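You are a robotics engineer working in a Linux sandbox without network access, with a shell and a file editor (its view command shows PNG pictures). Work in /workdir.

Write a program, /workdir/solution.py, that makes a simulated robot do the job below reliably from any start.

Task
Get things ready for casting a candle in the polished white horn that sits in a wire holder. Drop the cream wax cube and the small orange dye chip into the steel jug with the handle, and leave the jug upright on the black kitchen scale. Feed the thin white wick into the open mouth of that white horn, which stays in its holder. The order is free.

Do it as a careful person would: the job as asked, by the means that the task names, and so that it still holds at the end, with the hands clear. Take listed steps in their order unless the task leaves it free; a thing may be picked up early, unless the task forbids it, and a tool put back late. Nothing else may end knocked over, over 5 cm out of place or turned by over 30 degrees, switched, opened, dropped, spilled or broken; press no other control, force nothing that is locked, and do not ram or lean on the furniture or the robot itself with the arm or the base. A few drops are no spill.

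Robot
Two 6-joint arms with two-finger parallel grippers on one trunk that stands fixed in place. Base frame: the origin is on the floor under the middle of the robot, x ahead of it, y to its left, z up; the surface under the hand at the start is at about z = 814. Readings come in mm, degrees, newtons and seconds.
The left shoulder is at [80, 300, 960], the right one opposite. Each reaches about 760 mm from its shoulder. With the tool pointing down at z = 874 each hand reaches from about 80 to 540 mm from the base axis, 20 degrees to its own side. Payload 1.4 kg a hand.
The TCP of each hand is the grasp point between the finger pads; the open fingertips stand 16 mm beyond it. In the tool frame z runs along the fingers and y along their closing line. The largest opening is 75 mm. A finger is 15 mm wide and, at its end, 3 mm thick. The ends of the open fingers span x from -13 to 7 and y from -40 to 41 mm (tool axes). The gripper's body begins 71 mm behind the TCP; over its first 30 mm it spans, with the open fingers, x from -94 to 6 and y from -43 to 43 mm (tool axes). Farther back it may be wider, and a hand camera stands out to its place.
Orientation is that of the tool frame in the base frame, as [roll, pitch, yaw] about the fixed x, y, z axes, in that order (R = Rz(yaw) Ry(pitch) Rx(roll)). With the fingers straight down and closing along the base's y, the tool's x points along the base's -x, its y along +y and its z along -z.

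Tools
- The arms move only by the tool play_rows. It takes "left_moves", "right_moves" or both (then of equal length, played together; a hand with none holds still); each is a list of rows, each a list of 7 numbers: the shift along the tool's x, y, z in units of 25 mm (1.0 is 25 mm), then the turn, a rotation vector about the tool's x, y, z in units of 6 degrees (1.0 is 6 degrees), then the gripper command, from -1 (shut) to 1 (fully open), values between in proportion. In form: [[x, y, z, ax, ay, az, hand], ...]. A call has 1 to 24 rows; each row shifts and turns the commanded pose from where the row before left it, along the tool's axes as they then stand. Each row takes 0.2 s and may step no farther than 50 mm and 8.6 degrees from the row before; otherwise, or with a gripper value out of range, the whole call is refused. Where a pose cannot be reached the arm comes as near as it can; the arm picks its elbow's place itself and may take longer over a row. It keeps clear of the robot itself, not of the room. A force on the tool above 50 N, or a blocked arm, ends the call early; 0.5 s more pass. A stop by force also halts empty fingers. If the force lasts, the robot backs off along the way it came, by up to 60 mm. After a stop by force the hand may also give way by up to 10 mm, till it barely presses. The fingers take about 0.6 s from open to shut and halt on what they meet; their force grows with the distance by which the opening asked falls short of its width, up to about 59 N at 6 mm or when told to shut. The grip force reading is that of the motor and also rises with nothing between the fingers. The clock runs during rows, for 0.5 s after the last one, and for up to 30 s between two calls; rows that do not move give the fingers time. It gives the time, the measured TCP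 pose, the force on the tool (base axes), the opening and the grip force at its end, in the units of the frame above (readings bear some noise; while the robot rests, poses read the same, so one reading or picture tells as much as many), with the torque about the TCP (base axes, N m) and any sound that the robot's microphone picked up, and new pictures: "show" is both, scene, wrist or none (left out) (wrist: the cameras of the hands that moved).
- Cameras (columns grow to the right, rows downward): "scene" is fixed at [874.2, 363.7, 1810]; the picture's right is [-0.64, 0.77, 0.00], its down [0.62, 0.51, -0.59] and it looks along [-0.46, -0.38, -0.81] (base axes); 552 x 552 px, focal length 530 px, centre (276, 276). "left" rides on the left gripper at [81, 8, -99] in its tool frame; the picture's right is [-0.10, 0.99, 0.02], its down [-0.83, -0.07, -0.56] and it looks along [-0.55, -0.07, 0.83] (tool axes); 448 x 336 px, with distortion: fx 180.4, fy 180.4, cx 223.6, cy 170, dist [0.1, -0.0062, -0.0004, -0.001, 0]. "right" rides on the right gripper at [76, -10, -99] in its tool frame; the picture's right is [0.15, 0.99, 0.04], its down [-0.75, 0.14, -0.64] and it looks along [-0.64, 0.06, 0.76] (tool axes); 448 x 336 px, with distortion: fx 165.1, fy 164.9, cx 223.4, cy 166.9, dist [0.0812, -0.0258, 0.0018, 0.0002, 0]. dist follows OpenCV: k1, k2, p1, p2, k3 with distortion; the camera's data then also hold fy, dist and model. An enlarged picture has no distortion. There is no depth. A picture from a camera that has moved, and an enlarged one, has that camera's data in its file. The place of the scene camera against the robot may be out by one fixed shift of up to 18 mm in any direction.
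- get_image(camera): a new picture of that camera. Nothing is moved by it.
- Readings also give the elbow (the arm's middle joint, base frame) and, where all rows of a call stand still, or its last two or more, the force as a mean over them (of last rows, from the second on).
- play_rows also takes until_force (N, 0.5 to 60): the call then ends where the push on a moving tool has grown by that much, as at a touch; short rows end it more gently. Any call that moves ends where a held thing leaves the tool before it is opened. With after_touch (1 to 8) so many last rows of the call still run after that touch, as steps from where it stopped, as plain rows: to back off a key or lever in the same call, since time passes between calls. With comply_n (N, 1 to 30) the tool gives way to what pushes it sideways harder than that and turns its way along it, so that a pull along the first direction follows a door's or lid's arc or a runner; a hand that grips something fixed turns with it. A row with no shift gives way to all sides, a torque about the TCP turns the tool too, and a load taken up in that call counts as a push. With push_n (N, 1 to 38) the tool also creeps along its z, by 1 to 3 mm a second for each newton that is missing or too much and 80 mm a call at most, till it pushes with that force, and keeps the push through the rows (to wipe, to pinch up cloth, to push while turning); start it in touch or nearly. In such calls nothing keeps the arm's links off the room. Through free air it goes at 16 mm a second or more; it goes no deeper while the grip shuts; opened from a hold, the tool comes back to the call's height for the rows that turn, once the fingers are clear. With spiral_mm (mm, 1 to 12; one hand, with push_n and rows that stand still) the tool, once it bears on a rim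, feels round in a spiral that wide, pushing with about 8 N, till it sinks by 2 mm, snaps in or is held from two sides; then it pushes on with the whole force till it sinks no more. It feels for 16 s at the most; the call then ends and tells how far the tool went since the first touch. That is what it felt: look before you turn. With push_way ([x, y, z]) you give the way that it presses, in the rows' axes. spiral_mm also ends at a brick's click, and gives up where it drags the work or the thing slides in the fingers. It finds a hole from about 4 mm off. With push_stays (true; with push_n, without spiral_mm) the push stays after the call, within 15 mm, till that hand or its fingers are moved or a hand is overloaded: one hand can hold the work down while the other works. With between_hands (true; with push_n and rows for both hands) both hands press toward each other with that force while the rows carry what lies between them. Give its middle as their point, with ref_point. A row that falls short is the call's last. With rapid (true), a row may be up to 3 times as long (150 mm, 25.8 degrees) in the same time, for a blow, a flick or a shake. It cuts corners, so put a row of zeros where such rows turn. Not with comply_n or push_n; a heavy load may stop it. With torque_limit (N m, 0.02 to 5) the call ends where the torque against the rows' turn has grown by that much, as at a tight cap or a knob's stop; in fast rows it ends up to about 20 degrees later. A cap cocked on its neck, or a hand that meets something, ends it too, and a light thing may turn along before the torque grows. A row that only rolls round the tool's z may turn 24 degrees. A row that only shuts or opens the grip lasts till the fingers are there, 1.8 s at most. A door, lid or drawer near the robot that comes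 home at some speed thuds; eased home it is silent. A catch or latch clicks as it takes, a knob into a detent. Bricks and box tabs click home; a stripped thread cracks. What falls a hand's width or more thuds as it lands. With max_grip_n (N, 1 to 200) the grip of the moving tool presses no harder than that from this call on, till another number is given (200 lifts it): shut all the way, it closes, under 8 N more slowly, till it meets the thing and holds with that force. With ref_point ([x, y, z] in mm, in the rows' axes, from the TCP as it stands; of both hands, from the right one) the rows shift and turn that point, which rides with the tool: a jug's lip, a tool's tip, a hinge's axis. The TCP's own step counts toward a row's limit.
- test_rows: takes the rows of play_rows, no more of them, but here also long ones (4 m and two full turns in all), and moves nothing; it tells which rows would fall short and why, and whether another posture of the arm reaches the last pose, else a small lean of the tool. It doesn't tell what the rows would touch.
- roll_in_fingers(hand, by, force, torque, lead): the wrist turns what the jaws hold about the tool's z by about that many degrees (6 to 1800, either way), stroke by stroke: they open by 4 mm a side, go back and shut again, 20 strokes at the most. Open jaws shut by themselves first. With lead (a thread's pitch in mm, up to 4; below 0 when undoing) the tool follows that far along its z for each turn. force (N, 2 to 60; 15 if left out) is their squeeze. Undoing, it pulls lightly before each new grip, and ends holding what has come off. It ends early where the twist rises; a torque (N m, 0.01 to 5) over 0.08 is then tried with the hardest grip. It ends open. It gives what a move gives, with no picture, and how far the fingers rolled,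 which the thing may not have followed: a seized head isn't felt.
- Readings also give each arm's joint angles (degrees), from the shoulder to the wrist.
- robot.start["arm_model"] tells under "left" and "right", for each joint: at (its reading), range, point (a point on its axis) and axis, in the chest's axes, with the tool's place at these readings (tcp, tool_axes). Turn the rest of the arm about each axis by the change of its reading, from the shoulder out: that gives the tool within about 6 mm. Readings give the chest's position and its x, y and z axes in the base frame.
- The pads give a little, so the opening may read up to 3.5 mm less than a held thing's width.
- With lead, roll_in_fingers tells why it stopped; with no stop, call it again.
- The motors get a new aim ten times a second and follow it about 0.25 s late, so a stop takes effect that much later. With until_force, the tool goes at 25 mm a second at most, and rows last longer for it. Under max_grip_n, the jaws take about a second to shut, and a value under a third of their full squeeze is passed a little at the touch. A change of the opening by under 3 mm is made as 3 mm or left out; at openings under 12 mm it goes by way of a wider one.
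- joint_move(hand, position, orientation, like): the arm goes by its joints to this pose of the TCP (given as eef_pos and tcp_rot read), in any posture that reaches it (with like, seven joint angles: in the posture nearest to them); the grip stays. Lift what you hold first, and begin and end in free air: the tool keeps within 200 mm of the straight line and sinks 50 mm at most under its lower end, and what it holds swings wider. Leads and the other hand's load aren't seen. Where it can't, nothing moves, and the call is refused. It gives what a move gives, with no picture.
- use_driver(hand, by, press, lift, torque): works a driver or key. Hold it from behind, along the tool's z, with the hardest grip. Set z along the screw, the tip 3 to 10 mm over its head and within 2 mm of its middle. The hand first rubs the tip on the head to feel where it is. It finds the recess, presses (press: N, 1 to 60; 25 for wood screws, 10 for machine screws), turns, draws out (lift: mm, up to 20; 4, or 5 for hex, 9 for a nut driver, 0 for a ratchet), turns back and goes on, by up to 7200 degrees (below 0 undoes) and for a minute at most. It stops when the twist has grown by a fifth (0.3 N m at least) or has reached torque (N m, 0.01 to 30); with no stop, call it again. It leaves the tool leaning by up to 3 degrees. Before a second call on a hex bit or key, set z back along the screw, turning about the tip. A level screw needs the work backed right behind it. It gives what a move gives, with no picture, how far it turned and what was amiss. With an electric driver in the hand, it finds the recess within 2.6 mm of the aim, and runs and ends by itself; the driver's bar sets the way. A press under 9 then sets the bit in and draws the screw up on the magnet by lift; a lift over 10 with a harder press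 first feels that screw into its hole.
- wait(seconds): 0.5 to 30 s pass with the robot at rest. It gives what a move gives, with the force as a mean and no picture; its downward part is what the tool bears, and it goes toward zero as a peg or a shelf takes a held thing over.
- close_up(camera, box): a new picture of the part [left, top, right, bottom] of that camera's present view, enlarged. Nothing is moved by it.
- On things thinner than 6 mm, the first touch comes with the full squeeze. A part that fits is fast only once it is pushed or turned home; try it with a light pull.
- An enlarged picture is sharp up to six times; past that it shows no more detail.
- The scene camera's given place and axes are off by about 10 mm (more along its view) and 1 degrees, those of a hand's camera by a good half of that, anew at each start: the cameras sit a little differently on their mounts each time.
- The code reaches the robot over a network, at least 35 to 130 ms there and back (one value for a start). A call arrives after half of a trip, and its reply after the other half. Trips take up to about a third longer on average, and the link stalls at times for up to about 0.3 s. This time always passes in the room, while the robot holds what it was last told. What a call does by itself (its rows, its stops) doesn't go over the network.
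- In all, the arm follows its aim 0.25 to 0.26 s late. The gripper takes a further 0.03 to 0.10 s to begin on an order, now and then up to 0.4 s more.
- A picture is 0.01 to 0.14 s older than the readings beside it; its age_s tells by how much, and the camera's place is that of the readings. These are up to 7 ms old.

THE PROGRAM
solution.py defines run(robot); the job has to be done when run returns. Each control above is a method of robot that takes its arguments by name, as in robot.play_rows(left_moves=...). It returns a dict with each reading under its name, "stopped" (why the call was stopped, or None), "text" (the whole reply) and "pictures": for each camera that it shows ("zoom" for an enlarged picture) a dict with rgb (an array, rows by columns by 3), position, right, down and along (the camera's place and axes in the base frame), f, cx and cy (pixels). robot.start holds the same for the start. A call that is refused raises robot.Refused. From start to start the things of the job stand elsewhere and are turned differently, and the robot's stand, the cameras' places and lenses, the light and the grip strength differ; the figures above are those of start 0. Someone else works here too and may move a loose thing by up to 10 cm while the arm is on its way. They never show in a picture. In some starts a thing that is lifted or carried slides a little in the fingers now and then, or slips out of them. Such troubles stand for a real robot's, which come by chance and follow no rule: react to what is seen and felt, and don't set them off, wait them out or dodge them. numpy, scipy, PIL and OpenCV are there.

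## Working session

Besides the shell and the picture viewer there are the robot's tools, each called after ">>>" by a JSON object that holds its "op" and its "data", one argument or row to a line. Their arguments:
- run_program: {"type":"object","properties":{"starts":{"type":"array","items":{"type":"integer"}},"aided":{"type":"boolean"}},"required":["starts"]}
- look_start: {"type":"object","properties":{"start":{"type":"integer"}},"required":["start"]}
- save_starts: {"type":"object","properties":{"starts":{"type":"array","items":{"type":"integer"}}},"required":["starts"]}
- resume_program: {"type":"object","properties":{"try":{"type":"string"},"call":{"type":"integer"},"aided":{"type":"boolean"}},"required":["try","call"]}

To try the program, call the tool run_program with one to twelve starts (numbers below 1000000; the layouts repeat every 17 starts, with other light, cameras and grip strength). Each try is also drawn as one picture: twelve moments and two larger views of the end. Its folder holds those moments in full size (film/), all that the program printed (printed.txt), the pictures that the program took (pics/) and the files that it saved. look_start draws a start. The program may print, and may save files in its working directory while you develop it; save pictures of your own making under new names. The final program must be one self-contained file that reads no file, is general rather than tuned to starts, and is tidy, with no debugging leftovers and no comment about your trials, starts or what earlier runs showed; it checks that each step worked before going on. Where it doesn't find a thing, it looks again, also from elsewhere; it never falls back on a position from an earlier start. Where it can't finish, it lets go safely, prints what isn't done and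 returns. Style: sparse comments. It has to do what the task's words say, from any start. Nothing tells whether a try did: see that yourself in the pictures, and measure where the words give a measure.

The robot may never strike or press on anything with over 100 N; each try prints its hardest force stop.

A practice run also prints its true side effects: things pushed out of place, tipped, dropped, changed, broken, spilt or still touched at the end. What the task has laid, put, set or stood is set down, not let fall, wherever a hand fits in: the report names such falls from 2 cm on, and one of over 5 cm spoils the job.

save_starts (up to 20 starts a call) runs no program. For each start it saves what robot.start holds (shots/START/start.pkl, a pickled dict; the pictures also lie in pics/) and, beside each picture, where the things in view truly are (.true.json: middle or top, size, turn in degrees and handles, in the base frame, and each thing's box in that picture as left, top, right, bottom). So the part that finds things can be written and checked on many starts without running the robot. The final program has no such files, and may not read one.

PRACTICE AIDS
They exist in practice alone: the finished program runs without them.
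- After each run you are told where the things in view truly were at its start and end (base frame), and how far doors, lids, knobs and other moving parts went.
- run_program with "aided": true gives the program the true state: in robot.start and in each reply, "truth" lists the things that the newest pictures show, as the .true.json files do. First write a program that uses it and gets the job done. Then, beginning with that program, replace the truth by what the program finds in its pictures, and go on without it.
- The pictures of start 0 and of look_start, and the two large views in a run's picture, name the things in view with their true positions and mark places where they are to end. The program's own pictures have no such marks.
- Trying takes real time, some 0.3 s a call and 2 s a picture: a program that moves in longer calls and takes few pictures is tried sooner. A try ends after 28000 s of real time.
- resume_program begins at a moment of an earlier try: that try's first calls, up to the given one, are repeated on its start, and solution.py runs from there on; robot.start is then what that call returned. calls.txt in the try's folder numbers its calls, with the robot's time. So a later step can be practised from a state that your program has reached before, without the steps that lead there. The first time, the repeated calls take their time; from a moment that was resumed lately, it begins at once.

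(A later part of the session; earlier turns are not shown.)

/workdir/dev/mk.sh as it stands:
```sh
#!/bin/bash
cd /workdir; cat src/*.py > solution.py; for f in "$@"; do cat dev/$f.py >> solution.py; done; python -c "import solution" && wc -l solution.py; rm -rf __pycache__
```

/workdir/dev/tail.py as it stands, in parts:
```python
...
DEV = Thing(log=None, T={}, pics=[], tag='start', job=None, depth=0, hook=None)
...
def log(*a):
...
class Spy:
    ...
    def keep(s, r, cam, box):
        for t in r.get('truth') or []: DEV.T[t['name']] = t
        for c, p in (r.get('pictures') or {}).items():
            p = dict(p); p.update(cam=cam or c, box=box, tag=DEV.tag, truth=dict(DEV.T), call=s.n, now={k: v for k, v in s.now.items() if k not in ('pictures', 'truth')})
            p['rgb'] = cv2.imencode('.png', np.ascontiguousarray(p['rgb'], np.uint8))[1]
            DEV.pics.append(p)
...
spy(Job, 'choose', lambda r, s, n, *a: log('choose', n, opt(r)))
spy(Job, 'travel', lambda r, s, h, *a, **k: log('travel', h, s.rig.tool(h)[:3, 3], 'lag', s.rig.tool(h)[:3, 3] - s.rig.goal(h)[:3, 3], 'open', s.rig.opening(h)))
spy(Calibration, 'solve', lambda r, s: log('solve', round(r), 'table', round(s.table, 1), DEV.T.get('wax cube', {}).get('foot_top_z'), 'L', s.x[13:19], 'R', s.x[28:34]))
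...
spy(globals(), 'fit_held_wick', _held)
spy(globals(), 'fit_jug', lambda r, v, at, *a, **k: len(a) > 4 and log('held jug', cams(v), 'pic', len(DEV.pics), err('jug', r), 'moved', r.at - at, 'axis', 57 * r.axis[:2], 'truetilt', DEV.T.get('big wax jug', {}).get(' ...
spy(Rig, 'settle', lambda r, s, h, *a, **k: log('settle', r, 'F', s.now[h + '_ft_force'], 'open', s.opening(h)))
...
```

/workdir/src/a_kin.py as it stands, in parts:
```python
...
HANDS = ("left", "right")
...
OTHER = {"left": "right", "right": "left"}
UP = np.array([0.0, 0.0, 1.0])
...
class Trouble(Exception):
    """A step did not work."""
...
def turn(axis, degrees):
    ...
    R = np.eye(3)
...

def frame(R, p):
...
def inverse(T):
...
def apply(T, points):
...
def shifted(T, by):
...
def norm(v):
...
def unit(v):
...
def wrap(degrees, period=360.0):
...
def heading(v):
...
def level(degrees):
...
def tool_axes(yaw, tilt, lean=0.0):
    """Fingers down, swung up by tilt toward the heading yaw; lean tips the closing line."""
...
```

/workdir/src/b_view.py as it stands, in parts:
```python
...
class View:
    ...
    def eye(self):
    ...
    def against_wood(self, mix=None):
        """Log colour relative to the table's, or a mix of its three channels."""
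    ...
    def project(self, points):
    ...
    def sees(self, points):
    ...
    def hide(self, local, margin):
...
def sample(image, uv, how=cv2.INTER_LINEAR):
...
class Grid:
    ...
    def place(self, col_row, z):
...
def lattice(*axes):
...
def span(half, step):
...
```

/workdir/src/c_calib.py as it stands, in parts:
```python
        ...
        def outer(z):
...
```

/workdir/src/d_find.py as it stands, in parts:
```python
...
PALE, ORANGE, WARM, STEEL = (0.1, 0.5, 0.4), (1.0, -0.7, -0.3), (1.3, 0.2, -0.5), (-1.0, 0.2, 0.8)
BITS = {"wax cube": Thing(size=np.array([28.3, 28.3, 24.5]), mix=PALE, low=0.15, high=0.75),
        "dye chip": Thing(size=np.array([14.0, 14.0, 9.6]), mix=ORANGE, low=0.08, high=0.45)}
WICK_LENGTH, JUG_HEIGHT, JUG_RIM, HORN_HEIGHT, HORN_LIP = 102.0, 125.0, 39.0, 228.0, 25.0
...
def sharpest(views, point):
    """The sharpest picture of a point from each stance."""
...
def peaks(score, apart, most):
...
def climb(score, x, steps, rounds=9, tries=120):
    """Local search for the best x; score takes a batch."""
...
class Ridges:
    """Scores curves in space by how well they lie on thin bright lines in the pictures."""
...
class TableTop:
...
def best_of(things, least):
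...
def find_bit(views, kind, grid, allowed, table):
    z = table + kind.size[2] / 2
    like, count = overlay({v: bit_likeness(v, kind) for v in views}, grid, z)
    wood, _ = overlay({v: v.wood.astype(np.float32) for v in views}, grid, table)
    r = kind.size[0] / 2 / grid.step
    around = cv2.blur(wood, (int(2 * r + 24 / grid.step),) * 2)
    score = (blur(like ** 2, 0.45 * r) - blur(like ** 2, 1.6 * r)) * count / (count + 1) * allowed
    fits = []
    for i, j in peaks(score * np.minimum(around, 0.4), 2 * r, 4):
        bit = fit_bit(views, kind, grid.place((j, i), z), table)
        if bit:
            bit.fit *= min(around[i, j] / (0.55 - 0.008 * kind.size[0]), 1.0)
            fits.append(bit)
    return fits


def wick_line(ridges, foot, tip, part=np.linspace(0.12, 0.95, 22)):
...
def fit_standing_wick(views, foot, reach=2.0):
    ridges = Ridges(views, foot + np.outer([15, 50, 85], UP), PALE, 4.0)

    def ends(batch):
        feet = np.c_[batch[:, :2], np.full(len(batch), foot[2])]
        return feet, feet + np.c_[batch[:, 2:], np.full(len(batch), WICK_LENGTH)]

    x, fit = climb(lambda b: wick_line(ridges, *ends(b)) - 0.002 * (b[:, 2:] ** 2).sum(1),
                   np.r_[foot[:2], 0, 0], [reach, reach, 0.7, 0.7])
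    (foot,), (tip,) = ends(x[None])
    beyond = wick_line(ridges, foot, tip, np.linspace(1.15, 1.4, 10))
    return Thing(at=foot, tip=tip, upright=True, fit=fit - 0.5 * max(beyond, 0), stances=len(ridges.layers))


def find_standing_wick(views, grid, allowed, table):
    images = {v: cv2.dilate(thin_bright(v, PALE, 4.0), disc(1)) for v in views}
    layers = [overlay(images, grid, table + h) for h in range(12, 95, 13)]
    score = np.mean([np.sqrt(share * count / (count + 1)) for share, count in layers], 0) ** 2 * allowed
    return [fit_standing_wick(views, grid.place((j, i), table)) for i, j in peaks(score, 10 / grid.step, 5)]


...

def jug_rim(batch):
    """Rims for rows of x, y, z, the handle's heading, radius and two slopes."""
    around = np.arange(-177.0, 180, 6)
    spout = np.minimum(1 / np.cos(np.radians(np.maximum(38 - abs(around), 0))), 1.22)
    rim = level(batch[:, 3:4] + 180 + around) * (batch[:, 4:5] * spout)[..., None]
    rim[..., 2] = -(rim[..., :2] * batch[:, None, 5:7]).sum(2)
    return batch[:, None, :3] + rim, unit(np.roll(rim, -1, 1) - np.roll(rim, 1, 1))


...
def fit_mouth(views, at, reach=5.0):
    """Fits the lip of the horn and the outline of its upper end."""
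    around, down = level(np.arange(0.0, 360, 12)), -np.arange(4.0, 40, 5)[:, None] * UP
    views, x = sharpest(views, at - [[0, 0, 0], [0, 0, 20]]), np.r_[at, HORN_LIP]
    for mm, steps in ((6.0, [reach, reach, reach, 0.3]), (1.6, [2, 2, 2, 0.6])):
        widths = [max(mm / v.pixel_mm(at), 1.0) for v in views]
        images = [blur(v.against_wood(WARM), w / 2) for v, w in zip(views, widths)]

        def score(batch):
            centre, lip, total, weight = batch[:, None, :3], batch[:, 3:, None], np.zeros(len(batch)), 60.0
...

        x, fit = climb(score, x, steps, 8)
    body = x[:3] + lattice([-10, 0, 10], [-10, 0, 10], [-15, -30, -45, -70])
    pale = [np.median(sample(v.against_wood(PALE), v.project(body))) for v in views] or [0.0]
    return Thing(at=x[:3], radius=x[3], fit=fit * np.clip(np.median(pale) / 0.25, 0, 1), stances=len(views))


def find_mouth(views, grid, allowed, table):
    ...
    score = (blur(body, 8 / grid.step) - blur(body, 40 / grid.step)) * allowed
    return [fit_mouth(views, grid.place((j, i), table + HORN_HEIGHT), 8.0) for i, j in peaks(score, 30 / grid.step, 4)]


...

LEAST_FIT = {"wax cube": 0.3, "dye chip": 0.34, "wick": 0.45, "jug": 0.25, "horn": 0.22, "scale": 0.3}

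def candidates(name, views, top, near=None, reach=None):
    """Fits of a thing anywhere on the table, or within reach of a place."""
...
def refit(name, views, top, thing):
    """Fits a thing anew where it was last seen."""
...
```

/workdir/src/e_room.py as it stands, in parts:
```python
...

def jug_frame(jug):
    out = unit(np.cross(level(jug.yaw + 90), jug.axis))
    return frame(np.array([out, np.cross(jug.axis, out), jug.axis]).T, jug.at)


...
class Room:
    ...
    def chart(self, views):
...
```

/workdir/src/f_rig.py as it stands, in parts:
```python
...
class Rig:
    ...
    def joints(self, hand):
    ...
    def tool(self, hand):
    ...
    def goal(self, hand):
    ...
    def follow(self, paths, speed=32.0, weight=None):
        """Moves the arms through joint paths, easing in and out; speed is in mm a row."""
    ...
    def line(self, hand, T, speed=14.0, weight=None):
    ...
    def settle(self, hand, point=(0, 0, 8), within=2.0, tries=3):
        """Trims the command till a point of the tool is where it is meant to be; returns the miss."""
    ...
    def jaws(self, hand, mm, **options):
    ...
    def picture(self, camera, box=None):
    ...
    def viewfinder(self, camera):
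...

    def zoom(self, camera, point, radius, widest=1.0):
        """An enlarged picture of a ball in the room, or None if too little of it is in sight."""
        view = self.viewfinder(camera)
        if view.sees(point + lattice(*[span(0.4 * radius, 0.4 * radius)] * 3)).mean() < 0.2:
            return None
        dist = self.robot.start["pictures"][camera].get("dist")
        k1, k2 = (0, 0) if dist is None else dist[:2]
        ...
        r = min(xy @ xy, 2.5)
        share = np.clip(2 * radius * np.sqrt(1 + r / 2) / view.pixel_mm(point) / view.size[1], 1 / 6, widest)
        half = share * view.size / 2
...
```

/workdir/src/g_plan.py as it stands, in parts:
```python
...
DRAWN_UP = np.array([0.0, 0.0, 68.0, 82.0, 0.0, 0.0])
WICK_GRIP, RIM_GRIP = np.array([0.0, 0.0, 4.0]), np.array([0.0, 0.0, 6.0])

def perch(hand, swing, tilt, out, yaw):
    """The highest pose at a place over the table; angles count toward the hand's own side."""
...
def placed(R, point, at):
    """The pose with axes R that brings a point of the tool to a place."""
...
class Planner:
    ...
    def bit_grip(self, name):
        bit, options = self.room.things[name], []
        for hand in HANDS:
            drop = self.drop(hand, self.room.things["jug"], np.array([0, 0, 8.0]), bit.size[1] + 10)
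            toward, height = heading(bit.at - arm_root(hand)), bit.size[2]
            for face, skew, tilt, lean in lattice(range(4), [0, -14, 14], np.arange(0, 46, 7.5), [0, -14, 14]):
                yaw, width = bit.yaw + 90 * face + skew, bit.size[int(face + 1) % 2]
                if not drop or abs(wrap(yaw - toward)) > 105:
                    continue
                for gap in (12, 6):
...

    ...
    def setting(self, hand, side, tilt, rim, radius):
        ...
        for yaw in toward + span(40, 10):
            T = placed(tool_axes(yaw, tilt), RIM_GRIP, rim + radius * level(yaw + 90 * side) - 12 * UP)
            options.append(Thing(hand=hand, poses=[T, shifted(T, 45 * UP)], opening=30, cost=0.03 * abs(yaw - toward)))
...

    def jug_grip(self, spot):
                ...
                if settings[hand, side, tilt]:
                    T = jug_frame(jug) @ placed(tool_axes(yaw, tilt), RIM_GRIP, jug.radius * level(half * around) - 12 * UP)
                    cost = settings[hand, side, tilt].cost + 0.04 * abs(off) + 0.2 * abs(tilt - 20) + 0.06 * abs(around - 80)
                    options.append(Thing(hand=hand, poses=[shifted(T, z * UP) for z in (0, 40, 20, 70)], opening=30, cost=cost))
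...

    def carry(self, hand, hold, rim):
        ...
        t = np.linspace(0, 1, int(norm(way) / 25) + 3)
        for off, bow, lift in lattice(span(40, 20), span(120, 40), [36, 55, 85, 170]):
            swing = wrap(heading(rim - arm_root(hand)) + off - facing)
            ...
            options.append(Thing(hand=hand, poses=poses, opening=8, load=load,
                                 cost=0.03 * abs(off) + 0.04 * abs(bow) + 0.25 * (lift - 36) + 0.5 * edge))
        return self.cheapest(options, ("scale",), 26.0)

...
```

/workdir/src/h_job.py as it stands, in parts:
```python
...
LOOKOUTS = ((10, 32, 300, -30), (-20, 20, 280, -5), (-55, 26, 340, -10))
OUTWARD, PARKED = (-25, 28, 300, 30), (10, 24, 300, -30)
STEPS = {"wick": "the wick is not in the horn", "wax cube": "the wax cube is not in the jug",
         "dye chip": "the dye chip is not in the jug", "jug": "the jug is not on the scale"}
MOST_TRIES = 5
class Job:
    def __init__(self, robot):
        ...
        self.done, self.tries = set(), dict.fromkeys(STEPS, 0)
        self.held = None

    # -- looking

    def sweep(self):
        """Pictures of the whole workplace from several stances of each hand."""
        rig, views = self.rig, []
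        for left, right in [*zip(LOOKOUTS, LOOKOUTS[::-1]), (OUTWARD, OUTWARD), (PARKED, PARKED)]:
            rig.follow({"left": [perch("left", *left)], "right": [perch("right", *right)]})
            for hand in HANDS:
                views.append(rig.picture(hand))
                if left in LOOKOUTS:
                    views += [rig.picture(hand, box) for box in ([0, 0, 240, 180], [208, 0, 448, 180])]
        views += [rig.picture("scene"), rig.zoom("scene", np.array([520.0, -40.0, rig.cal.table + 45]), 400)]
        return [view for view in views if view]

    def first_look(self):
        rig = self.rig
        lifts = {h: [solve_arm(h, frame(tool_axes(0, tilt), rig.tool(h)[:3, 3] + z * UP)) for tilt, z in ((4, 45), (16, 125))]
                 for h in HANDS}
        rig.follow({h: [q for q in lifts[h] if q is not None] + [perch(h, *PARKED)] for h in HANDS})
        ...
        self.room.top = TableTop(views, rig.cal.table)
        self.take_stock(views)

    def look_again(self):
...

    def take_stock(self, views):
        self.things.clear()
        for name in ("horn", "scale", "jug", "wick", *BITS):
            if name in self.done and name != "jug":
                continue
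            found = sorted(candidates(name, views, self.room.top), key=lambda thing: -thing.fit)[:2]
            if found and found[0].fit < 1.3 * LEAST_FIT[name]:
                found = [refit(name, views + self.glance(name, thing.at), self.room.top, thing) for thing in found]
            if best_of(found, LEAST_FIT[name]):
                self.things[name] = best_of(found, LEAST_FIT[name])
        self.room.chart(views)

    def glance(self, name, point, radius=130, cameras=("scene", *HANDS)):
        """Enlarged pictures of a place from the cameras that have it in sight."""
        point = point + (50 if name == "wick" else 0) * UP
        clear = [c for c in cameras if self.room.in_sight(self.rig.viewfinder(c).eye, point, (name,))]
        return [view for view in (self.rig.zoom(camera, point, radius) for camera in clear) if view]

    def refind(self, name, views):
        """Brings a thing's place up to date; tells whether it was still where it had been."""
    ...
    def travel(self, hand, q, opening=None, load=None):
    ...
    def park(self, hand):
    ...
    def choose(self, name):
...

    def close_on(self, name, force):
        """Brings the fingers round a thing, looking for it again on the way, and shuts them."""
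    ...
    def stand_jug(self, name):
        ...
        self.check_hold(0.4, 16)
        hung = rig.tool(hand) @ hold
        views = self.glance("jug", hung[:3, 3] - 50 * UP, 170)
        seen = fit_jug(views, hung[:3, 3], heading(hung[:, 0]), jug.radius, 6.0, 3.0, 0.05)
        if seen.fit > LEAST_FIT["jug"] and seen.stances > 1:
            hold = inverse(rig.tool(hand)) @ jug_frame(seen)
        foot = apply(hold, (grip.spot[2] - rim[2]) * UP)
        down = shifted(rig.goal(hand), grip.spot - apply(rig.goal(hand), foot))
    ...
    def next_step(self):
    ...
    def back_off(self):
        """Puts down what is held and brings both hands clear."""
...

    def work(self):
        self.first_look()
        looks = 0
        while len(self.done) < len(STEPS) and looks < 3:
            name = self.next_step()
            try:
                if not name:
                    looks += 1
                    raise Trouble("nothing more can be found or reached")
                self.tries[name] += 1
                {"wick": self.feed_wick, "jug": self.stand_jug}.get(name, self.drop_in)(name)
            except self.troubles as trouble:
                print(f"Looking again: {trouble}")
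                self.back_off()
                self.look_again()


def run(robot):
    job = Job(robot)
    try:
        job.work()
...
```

View /workdir/dev/v.png

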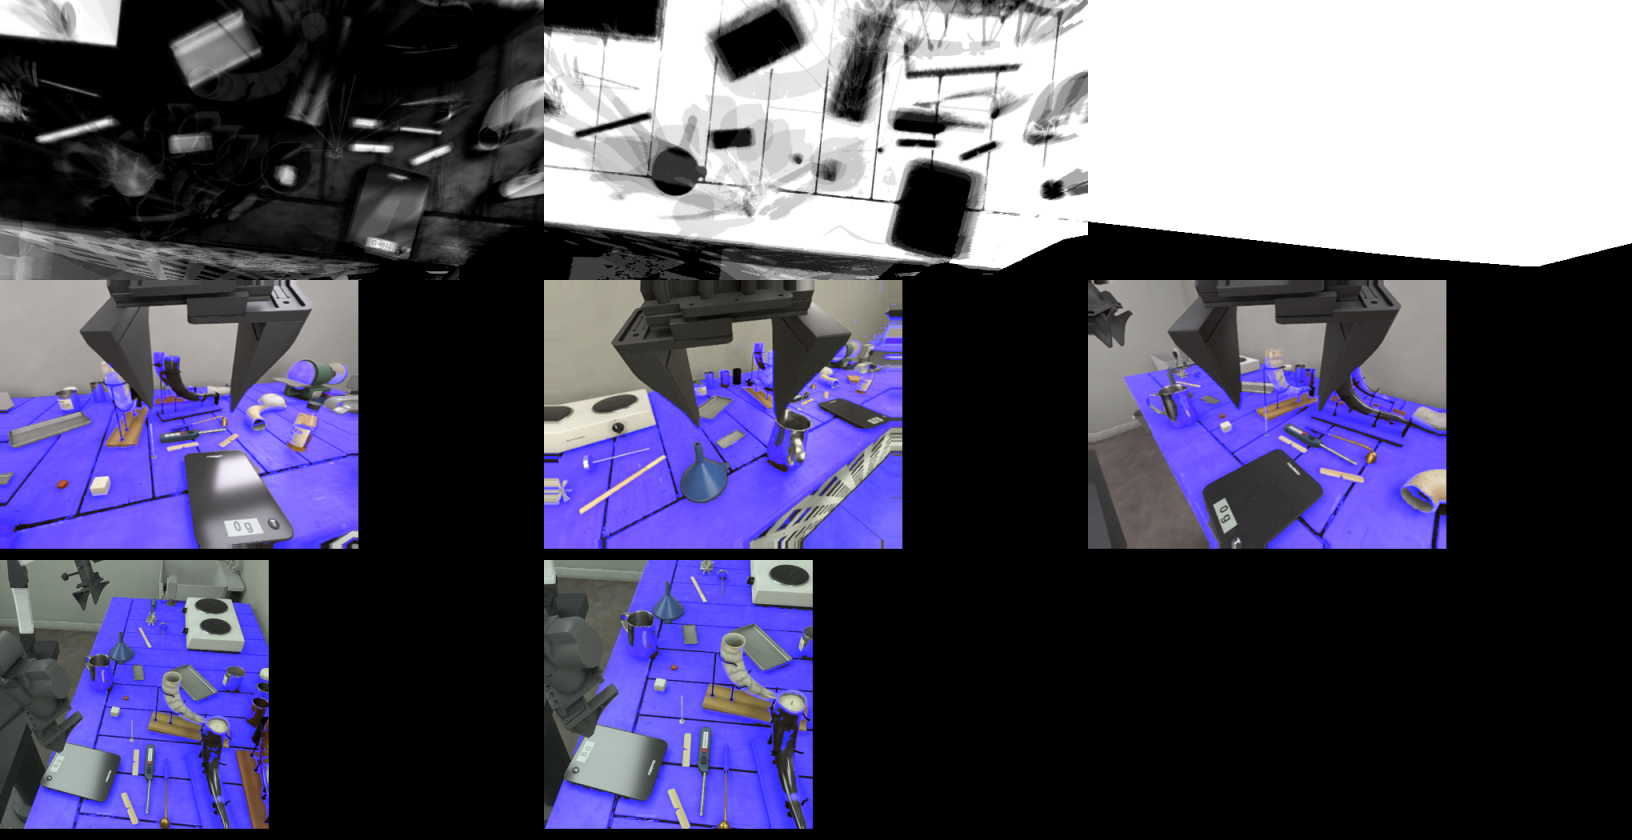

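```bash
cd /workdir && cat > dev/ed.py <<'EOF'
def ed(p,*pairs):
    p='/workdir/'+p; s=open(p).read()
    for a,b in zip(pairs[::2],pairs[1::2]):
        assert s.count(a)==1,(p,s.count(a),a[:70])
        s=s.replace(a,b)
    open(p,'w').write(s)
def setdef(p,name,new):
    """replace a top-level def/class or a method (by its first line) with new text"""
    import ast
    p='/workdir/'+p; s=open(p).read(); L=s.split('\n')
    N=[n for n in ast.walk(ast.parse(s)) if isinstance(n,(ast.FunctionDef,ast.ClassDef)) and n.name==name]
    assert len(N)==1,(name,len(N)); n=N[0]; end=n.end_lineno
    if not new:
        while end<len(L)-1 and not L[end].strip(): end+=1
    L[n.lineno-1:end]=new.strip('\n').split('\n') if new else []
    open(p,'w').write('\n'.join(L))
EOF
python - <<'EOF'
import sys; sys.path.insert(0,'/workdir/dev')
from ed import *
ed('src/d_find.py','''    z = table + kind.size[2] / 2
    like,''','''    z = table + 0.75 * kind.size[2]
    like,''','2 * r, 4):','2 * r, 7):',
'''    body = x[:3] + lattice([-10, 0, 10], [-10, 0, 10], [-15, -30, -45, -70])
    pale = [np.median(sample(v.against_wood(PALE), v.project(body))) for v in views] or [0.0]
    return Thing(at=x[:3], radius=x[3], fit=fit * np.clip(np.median(pale) / 0.25, 0, 1), stances=len(views))
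''','''    return Thing(at=x[:3], radius=x[3], fit=fit)
''','''    return [fit_mouth(views, grid.place((j, i), table + HORN_HEIGHT), 8.0) for i, j in peaks(score, 30 / grid.step, 4)]
''','''    fits = [fit_mouth(views, grid.place((j, i), table + HORN_HEIGHT), 8.0) for i, j in peaks(score, 30 / grid.step, 4)]
    for mouth in fits:
        below = mouth.at + lattice([-10, 0, 10], [-10, 0, 10], [-15, -30, -45, -70])
        mouth.fit *= np.median([np.median(sample(pale[v], v.project(below))) for v in sharpest(views, below)] or [0.0])
    return fits
''',
'''    x, fit = climb(lambda b: wick_line(ridges, *ends(b)) - 0.002 * (b[:, 2:] ** 2).sum(1),
                   np.r_[foot[:2], 0, 0], [reach, reach, 0.7, 0.7])''','''    first = np.r_[foot[:2], 0, 0]
    x, fit = climb(lambda b: wick_line(ridges, *ends(b)) - 0.002 * ((b - first) ** 2).sum(1), first, [reach, reach, 0.7, 0.7])''',
', stances=len(ridges.layers))\n\n\ndef find_standing',')\n\n\ndef find_standing',
'"jug": 0.25','"jug": 0.3')
setdef('src/d_find.py','jug_rim','''
def jug_rim(batch):
    """Rims for rows of x, y, z, the handle's heading and radius."""
    around = np.arange(-177.0, 180, 6)
    spout = np.minimum(1 / np.cos(np.radians(np.maximum(38 - abs(around), 0))), 1.22)
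    rim = level(batch[:, 3:4] + 180 + around) * (batch[:, 4:5] * spout)[..., None]
    return batch[:, None, :3] + rim, unit(np.roll(rim, -1, 1) - np.roll(rim, 1, 1))
''')
setdef('src/d_find.py','fit_jug','''
def fit_jug(views, at, yaw=0.0, radius=JUG_RIM, height=3.0):
    near = at + radius * level(np.arange(0.0, 360, 60))
    rough, fine = Ridges(views, near, PALE, 6.0), Ridges(views, near, PALE, 3.5)
    x, _ = climb(lambda b: rough(*jug_rim(b)), np.r_[at, yaw, radius], [3, 3, height, 0, height / 3], 8)
    turned = x + np.outer(np.arange(0, 360, 6), np.eye(5)[3])
    x = turned[rough(*jug_rim(turned)).argmax()]
    x, fit = climb(lambda b: fine(*jug_rim(b)), x, [1.5, 1.5, height / 2, 6, height / 4], 8)
    return Thing(at=x[:3], yaw=wrap(x[3]), radius=x[4], fit=fit)
''')
setdef('src/e_room.py','jug_frame','''
def jug_frame(jug):
    return frame(turn(2, jug.yaw), jug.at)
''')
setdef('src/e_room.py','in_sight','''
    def hide_tall_things(self, view, name, point):
        """Blanks out the jug and the horn where they stand between a camera and a point."""
        ring = level(np.arange(0.0, 360, 30))
        for other, upper, lower, height in (("jug", 39, 48, JUG_HEIGHT), ("horn", 26, 18, 80)):
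            thing = self.things.get(other)
            if thing and other != name and (point is None or norm(thing.at - view.eye) < norm(point - view.eye)):
                view.hide(apply(inverse(view.T), thing.at + np.vstack([upper * ring, lower * ring - height * UP])), 0)
        return view
''')
ed('src/g_plan.py','T = placed(tool_axes(yaw, tilt), RIM_GRIP, rim + radius','T = placed(tool_axes(yaw, tilt, side * JUG_TAPER), RIM_GRIP, rim + radius',
'''                    T = jug_frame(jug) @ placed(tool_axes(yaw, tilt), RIM_GRIP, jug.radius * level(half * around) - 12 * UP)
''','''                    pinch = jug.radius * level(half * around) - 12 * UP
                    T = jug_frame(jug) @ placed(tool_axes(yaw, tilt, side * JUG_TAPER), RIM_GRIP, pinch)
''','WICK_GRIP, RIM_GRIP = np.array([0.0, 0.0, 4.0]), np.array([0.0, 0.0, 6.0])','WICK_GRIP, RIM_GRIP, JUG_TAPER = np.array([0.0, 0.0, 4.0]), np.array([0.0, 0.0, 6.0]), 4.5',
'[36, 55, 85, 170]','[42, 60, 90, 170]','(lift - 36)','(lift - 42)')
ed('src/f_rig.py','''    def zoom(self, camera, point, radius, widest=1.0):
        """An enlarged picture of a ball in the room, or None if too little of it is in sight."""
        view = self.viewfinder(camera)
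        if view.sees(point + lattice(*[span(0.4 * radius, 0.4 * radius)] * 3)).mean() < 0.2:
            return None
''','''    def zoom(self, camera, point, radius):
        """An enlarged picture of a ball in the room."""
        view = self.viewfinder(camera)
''','1 / 6, widest)','1 / 6, 1.0)')
p='src/h_job.py'
setdef(p,'sweep','''
    def sweep(self):
        """Pictures of the whole workplace from several stances of each hand, other ones each time."""
        rig, views = self.rig, []
        change = np.array([-6, 3, 25, 12]) * (0, 1, -1)[self.sweeps % 3]
        self.sweeps += 1
        for left, right in [*zip(LOOKOUTS, LOOKOUTS[::-1]), (OUTWARD, OUTWARD)]:
            rig.follow({"left": [perch("left", *(left + change))], "right": [perch("right", *(right + change))]})
            for hand in HANDS:
                views.append(rig.picture(hand))
                if left != OUTWARD:
                    views += [rig.picture(hand, box) for box in ([0, 0, 240, 180], [208, 0, 448, 180])]
        rig.follow({hand: [perch(hand, *PARKED)] for hand in HANDS})
        views += [rig.picture(camera) for camera in (*HANDS, "scene")]
        return views + [rig.zoom("scene", np.array([520.0, -40.0, rig.cal.table + 45]), 400)]
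''')
setdef(p,'take_stock','''
    def take_stock(self, views):
        self.things.clear()
        for name in ("jug", "horn", "scale", "wick", *BITS):
            if name in self.done and name != "jug":
                continue
            for view in views:
                self.room.hide_tall_things(view, name, None)
            found = sorted(candidates(name, views, self.room.top), key=lambda thing: -thing.fit)[:2]
            if found and found[0].fit < 1.3 * LEAST_FIT[name]:
                found = [refit(name, views + self.glance(name, thing.at), self.room.top, thing) for thing in found]
            if best_of(found, LEAST_FIT[name]):
                self.things[name] = best_of(found, LEAST_FIT[name])
        self.room.chart(views)
''')
setdef(p,'glance','''
    def glance(self, name, point, radius=130):
        """Enlarged pictures of a place from the cameras that have it in sight."""
        point, views = point + (50 if name == "wick" else 0) * UP, []
        around = point + lattice(*[span(0.3 * radius, 0.3 * radius)] * 3)
        for camera in ("scene", *HANDS):
            if self.room.hide_tall_things(self.rig.viewfinder(camera), name, point).sees(around).mean() > 0.2:
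                views.append(self.room.hide_tall_things(self.rig.zoom(camera, point, radius), name, point))
        return views
''')
setdef(p,'close_on','''
    def hover_over(self, name):
        """Brings a hand over a thing and looks till it is sure where that is; returns the grip and the pictures."""
        views = None
        for _ in range(6):
            grip = self.choose(name)
            if not grip:
                raise Trouble(f"no hand gets at the {name}")
            self.park(OTHER[grip.hand])
            self.travel(grip.hand, grip.path[-1], grip.opening)
            if views:
                return grip, views
            views = self.glance(name, self.things[name].at)
            views = views if self.refind(name, views) else None
        raise Trouble(f"the {name} does not stay in one place")

    def close_on(self, name, force):
        """Brings the fingers round a thing, with a last look from close by, and shuts them."""
        rig = self.rig
        for last_chance in (False, False, True):
            grip, views = self.hover_over(name)
            thing = self.things[name]
            rig.line(grip.hand, grip.poses[1])
            rig.settle(grip.hand, tries=1)
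            close = self.glance(name, thing.at, 75)
            if best_of([refit(name, close, self.room.top, thing)], 0.75 * LEAST_FIT[name]):
                self.refind(name, views + close)
                break
            if not last_chance:
                rig.line(grip.hand, grip.poses[-1])
        grip.poses = [shifted(T, (self.things[name].at - thing.at) * [1, 1, 0]) for T in grip.poses]
        rig.line(grip.hand, grip.poses[0], 9.0)
        if norm(rig.settle(grip.hand)) > 7:
            raise Trouble(f"the fingers met something by the {name}")
        rig.jaws(grip.hand, 0, max_grip_n=force)
        grip.name, grip.tool, grip.thing = name, rig.tool(grip.hand), self.things.pop(name)
        self.held = grip
        return grip
''')
ed(p,'''        hung = rig.tool(hand) @ hold
        views = self.glance("jug", hung[:3, 3] - 50 * UP, 170)
        seen = fit_jug(views, hung[:3, 3], heading(hung[:, 0]), jug.radius, 6.0, 3.0, 0.05)
        if seen.fit > LEAST_FIT["jug"] and seen.stances > 1:
            hold = inverse(rig.tool(hand)) @ jug_frame(seen)
''','','''        self.held = None

    # -- looking''','''        self.held, self.sweeps = None, 0

    # -- looking''','''        for hand in HANDS:
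            self.park(hand)

    def work''','''        for hand in HANDS:
            above = shifted(rig.goal(hand), 50 * UP)
            if rig.cal.joints(hand, above) is not None:
                rig.line(hand, above)
            self.park(hand)

    def work''')
setdef(p,'work','''
    def work(self):
        self.first_look()
        upset, vain_looks = False, 0
        for _ in range(len(STEPS) * MOST_TRIES):
            try:
                if upset:
                    self.back_off()
                    self.look_again()
                name = self.next_step()
                upset, vain_looks = not name, 0 if name else vain_looks + 1
                if len(self.done) == len(STEPS) or vain_looks > 2:
                    return
                if name:
                    self.tries[name] += 1
                    {"wick": self.feed_wick, "jug": self.stand_jug}.get(name, self.drop_in)(name)
            except self.troubles as trouble:
                print(f"Looking again: {trouble}")
                upset = True
''')
s=open('/workdir/dev/tail.py').read()
s='\n'.join(l for l in s.split('\n') if "'held jug'" not in l)
s=s.replace("for t in r.get('truth') or []: DEV.T[t['name']] = t","""for t in r.get('truth') or []:
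            if t['name'] != 'polished horn' or t['name'] not in DEV.T or norm(np.subtract(t['centre'], DEV.T[t['name']]['centre'])) < 110: DEV.T[t['name']] = t""")
s=s.replace("lambda r, s, h, *a, **k: log('travel'","lambda r, s, h, q, *a, **k: abs(q - perch(h, *PARKED)).max() > .1 and log('travel'")
open('/workdir/dev/tail.py','w').write(s)
EOF
dev/mk.sh tail; dev/par.sh dev/t17.py bjm | cut -c1-230
```

```text
1901 solution.py
t7 cube [ 0.9 -1.3  0.2] y1 [26.6 26.2 24.9] 0.46/0.22 0.6s | chip [ 0.5 -0.1  0.3] y-6 [12.9 12.7  8.9] 0.59/0.00 0.2s | jug [-0.9  0.7  0.4] y-4 r39.4 0.76/0.00 0.9s | mouth [ 1.4 -1.2 -2.2] r25.1 0.37/0.06 0.7s
13 cube [-0.1 -0.   1.5] y2 [27.6 26.6 24.8] 0.50/0.27 0.5s | chip [0.  1.  0.9] y25 [14.  14.   9.6] 0.57/0.00 0.2s | jug [-0.9  0.6  1.4] y-3 r39.6 0.81/0.00 0.9s | mouth [ 1.5  0.7 -1.4] r25.1 0.45/0.15 0.8s
t0 cube [ 0.1  0.1 -0.4] y-1 [26.8 26.6 24.7] 0.38/0.24 0.5s | chip [ 0.  -1.   0.1] y-13 [14.  14.   9.6] 0.79/0.00 0.2s | jug [0.5 0.5 0.2] y-2 r40.0 0.73/0.00 1.0s | mouth [ 2.7  0.1 -2.7] r25.3 0.38/0.14 0.6s
t1 cube [ 1.  -1.   0.9] y13 [28.3 28.3 24.5] 0.44/0.18 0.6s | chip [0.  1.  1.5] y30 [14.  14.   9.6] 0.48/0.32 0.3s | jug [-1.   1.2  1.1] y-3 r39.6 0.75/0.00 1.0s | mouth [ 1.9  1.7 -0.1] r25.1 0.39/0.09 0.7s
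t2 cube [ 0.1 -1.9 -1. ] y-0 [26.3 26.7 24.5] 0.45/0.24 0.6s | chip [ 1.2 -2.3 -0.7] y-12 [12.2 12.8  9.1] 0.59/0.24 0.3s | jug [ 2.2 -4.4 -0.6] y2 r39.7 0.74/0.00 1.1s | mouth [ 1.9 -3.2 -3.8] r25.5 0.42/0.10 0.8s
t3 cube [ 0.7  0.1 -0.6] y-1 [26.3 27.2 24.1] 0.59/0.20 0.6s | chip [ 0.8 -0.1  0.2] y-5 [12.8 13.5  9.7] 0.62/0.00 0.2s | jug [-0.1  1.2  0.1] y2 r39.4 0.79/0.00 1.1s | mouth [ 2.5 -1.1 -2. ] r25.0 0.44/0.16 0.8s
t4 cube [-0.3 -0.8  0.6] y-1 [26.5 25.9 24.5] 0.49/0.27 0.6s | chip [-1.   0.   1.2] y10 [14.  14.   9.6] 0.74/0.00 0.3s | jug [-0.9  0.2  0.3] y0 r39.7 0.80/0.00 1.1s | mouth [ 2.1 -0.7 -2. ] r25.2 0.55/0.55 0.8s
t5 cube [ 0.7 -0.7  0.3] y0 [26.  25.7 23.9] 0.42/0.30 0.5s | chip [-0.7 -0.6  1. ] y4 [12.7 13.3  9.3] 0.53/0.00 0.2s | jug [-0.4 -2.9  1.9] y3 r39.4 0.75/0.00 0.9s | mouth [ 0.8 -0.6 -2.2] r25.3 0.47/0.09 0.7s
t6 cube [0.1 0.4 0.3] y-1 [26.8 26.8 25.1] 0.50/0.21 0.6s | chip [-0.7  0.8  0.3] y2 [12.5 13.3  9.1] 0.61/0.00 0.2s | jug [ 1.7 -1.   0.6] y-3 r39.5 0.77/0.00 0.9s | mouth [ 0.8  1.4 -3.1] r24.9 0.42/0.08 0.6s
t8 cube [ 0.2 -1.  -1.7] y-0 [27.7 27.4 25.3] 0.46/0.23 0.5s | chip [ 0.  -0.  -1.9] y2 [12.1 12.5  8.9] 0.60/0.00 0.2s | jug [ 1.2 -2.7 -1.5] y-10 r39.0 0.64/0.08 1.1s | mouth [ 1.7  0.1 -3.4] r24.8 0.44/0.09 0.7s
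t9 cube [-2.   1.7  1.6] y3 [26.5 25.7 24.1] 0.53/0.17 0.4s | chip [-1.2  2.2  1.2] y1 [12.7 12.6  9.3] 0.66/0.00 0.2s | jug [-0.9  2.2 -0.1] y-1 r39.7 0.65/0.00 1.0s | mouth [-3.   2.7 -1.7] r25.1 0.50/0.15 0.7s
10 cube [-0.3 -1.3 -1.2] y-2 [26.6 26.  24.4] 0.47/0.25 0.6s | chip [-1.  -1.  -0.6] y10 [14.  14.   9.6] 0.70/0.25 0.3s | jug [-2.3 -2.4  0.7] y0 r39.7 0.70/0.13 1.1s | mouth [ 3.4 -0.  -2.6] r25.2 0.45/0.15 0.8s
11 cube [-0.  -1.4 -0.1] y2 [27.2 26.6 24. ] 0.48/0.23 0.6s | chip [ 0.  -2.   0.7] y38 [14.  14.   9.6] 0.47/0.00 0.3s | jug [ 0.3 -0.5 -0. ] y-1 r39.4 0.78/0.00 1.1s | mouth [ 1.5 -0.8 -2.7] r25.0 0.51/0.13 0.9s
15 cube [-0.2 -0.4  1.1] y-3 [26.2 27.  23.8] 0.44/0.24 0.6s | chip [ 0.  -0.3  0.8] y6 [12.7 13.1  9.3] 0.60/0.00 0.2s | jug [-2.2  1.1  1. ] y-5 r39.4 0.75/0.00 1.0s | mouth [ 1.7  0.8 -1.5] r24.9 0.35/0.12 0.8s
```

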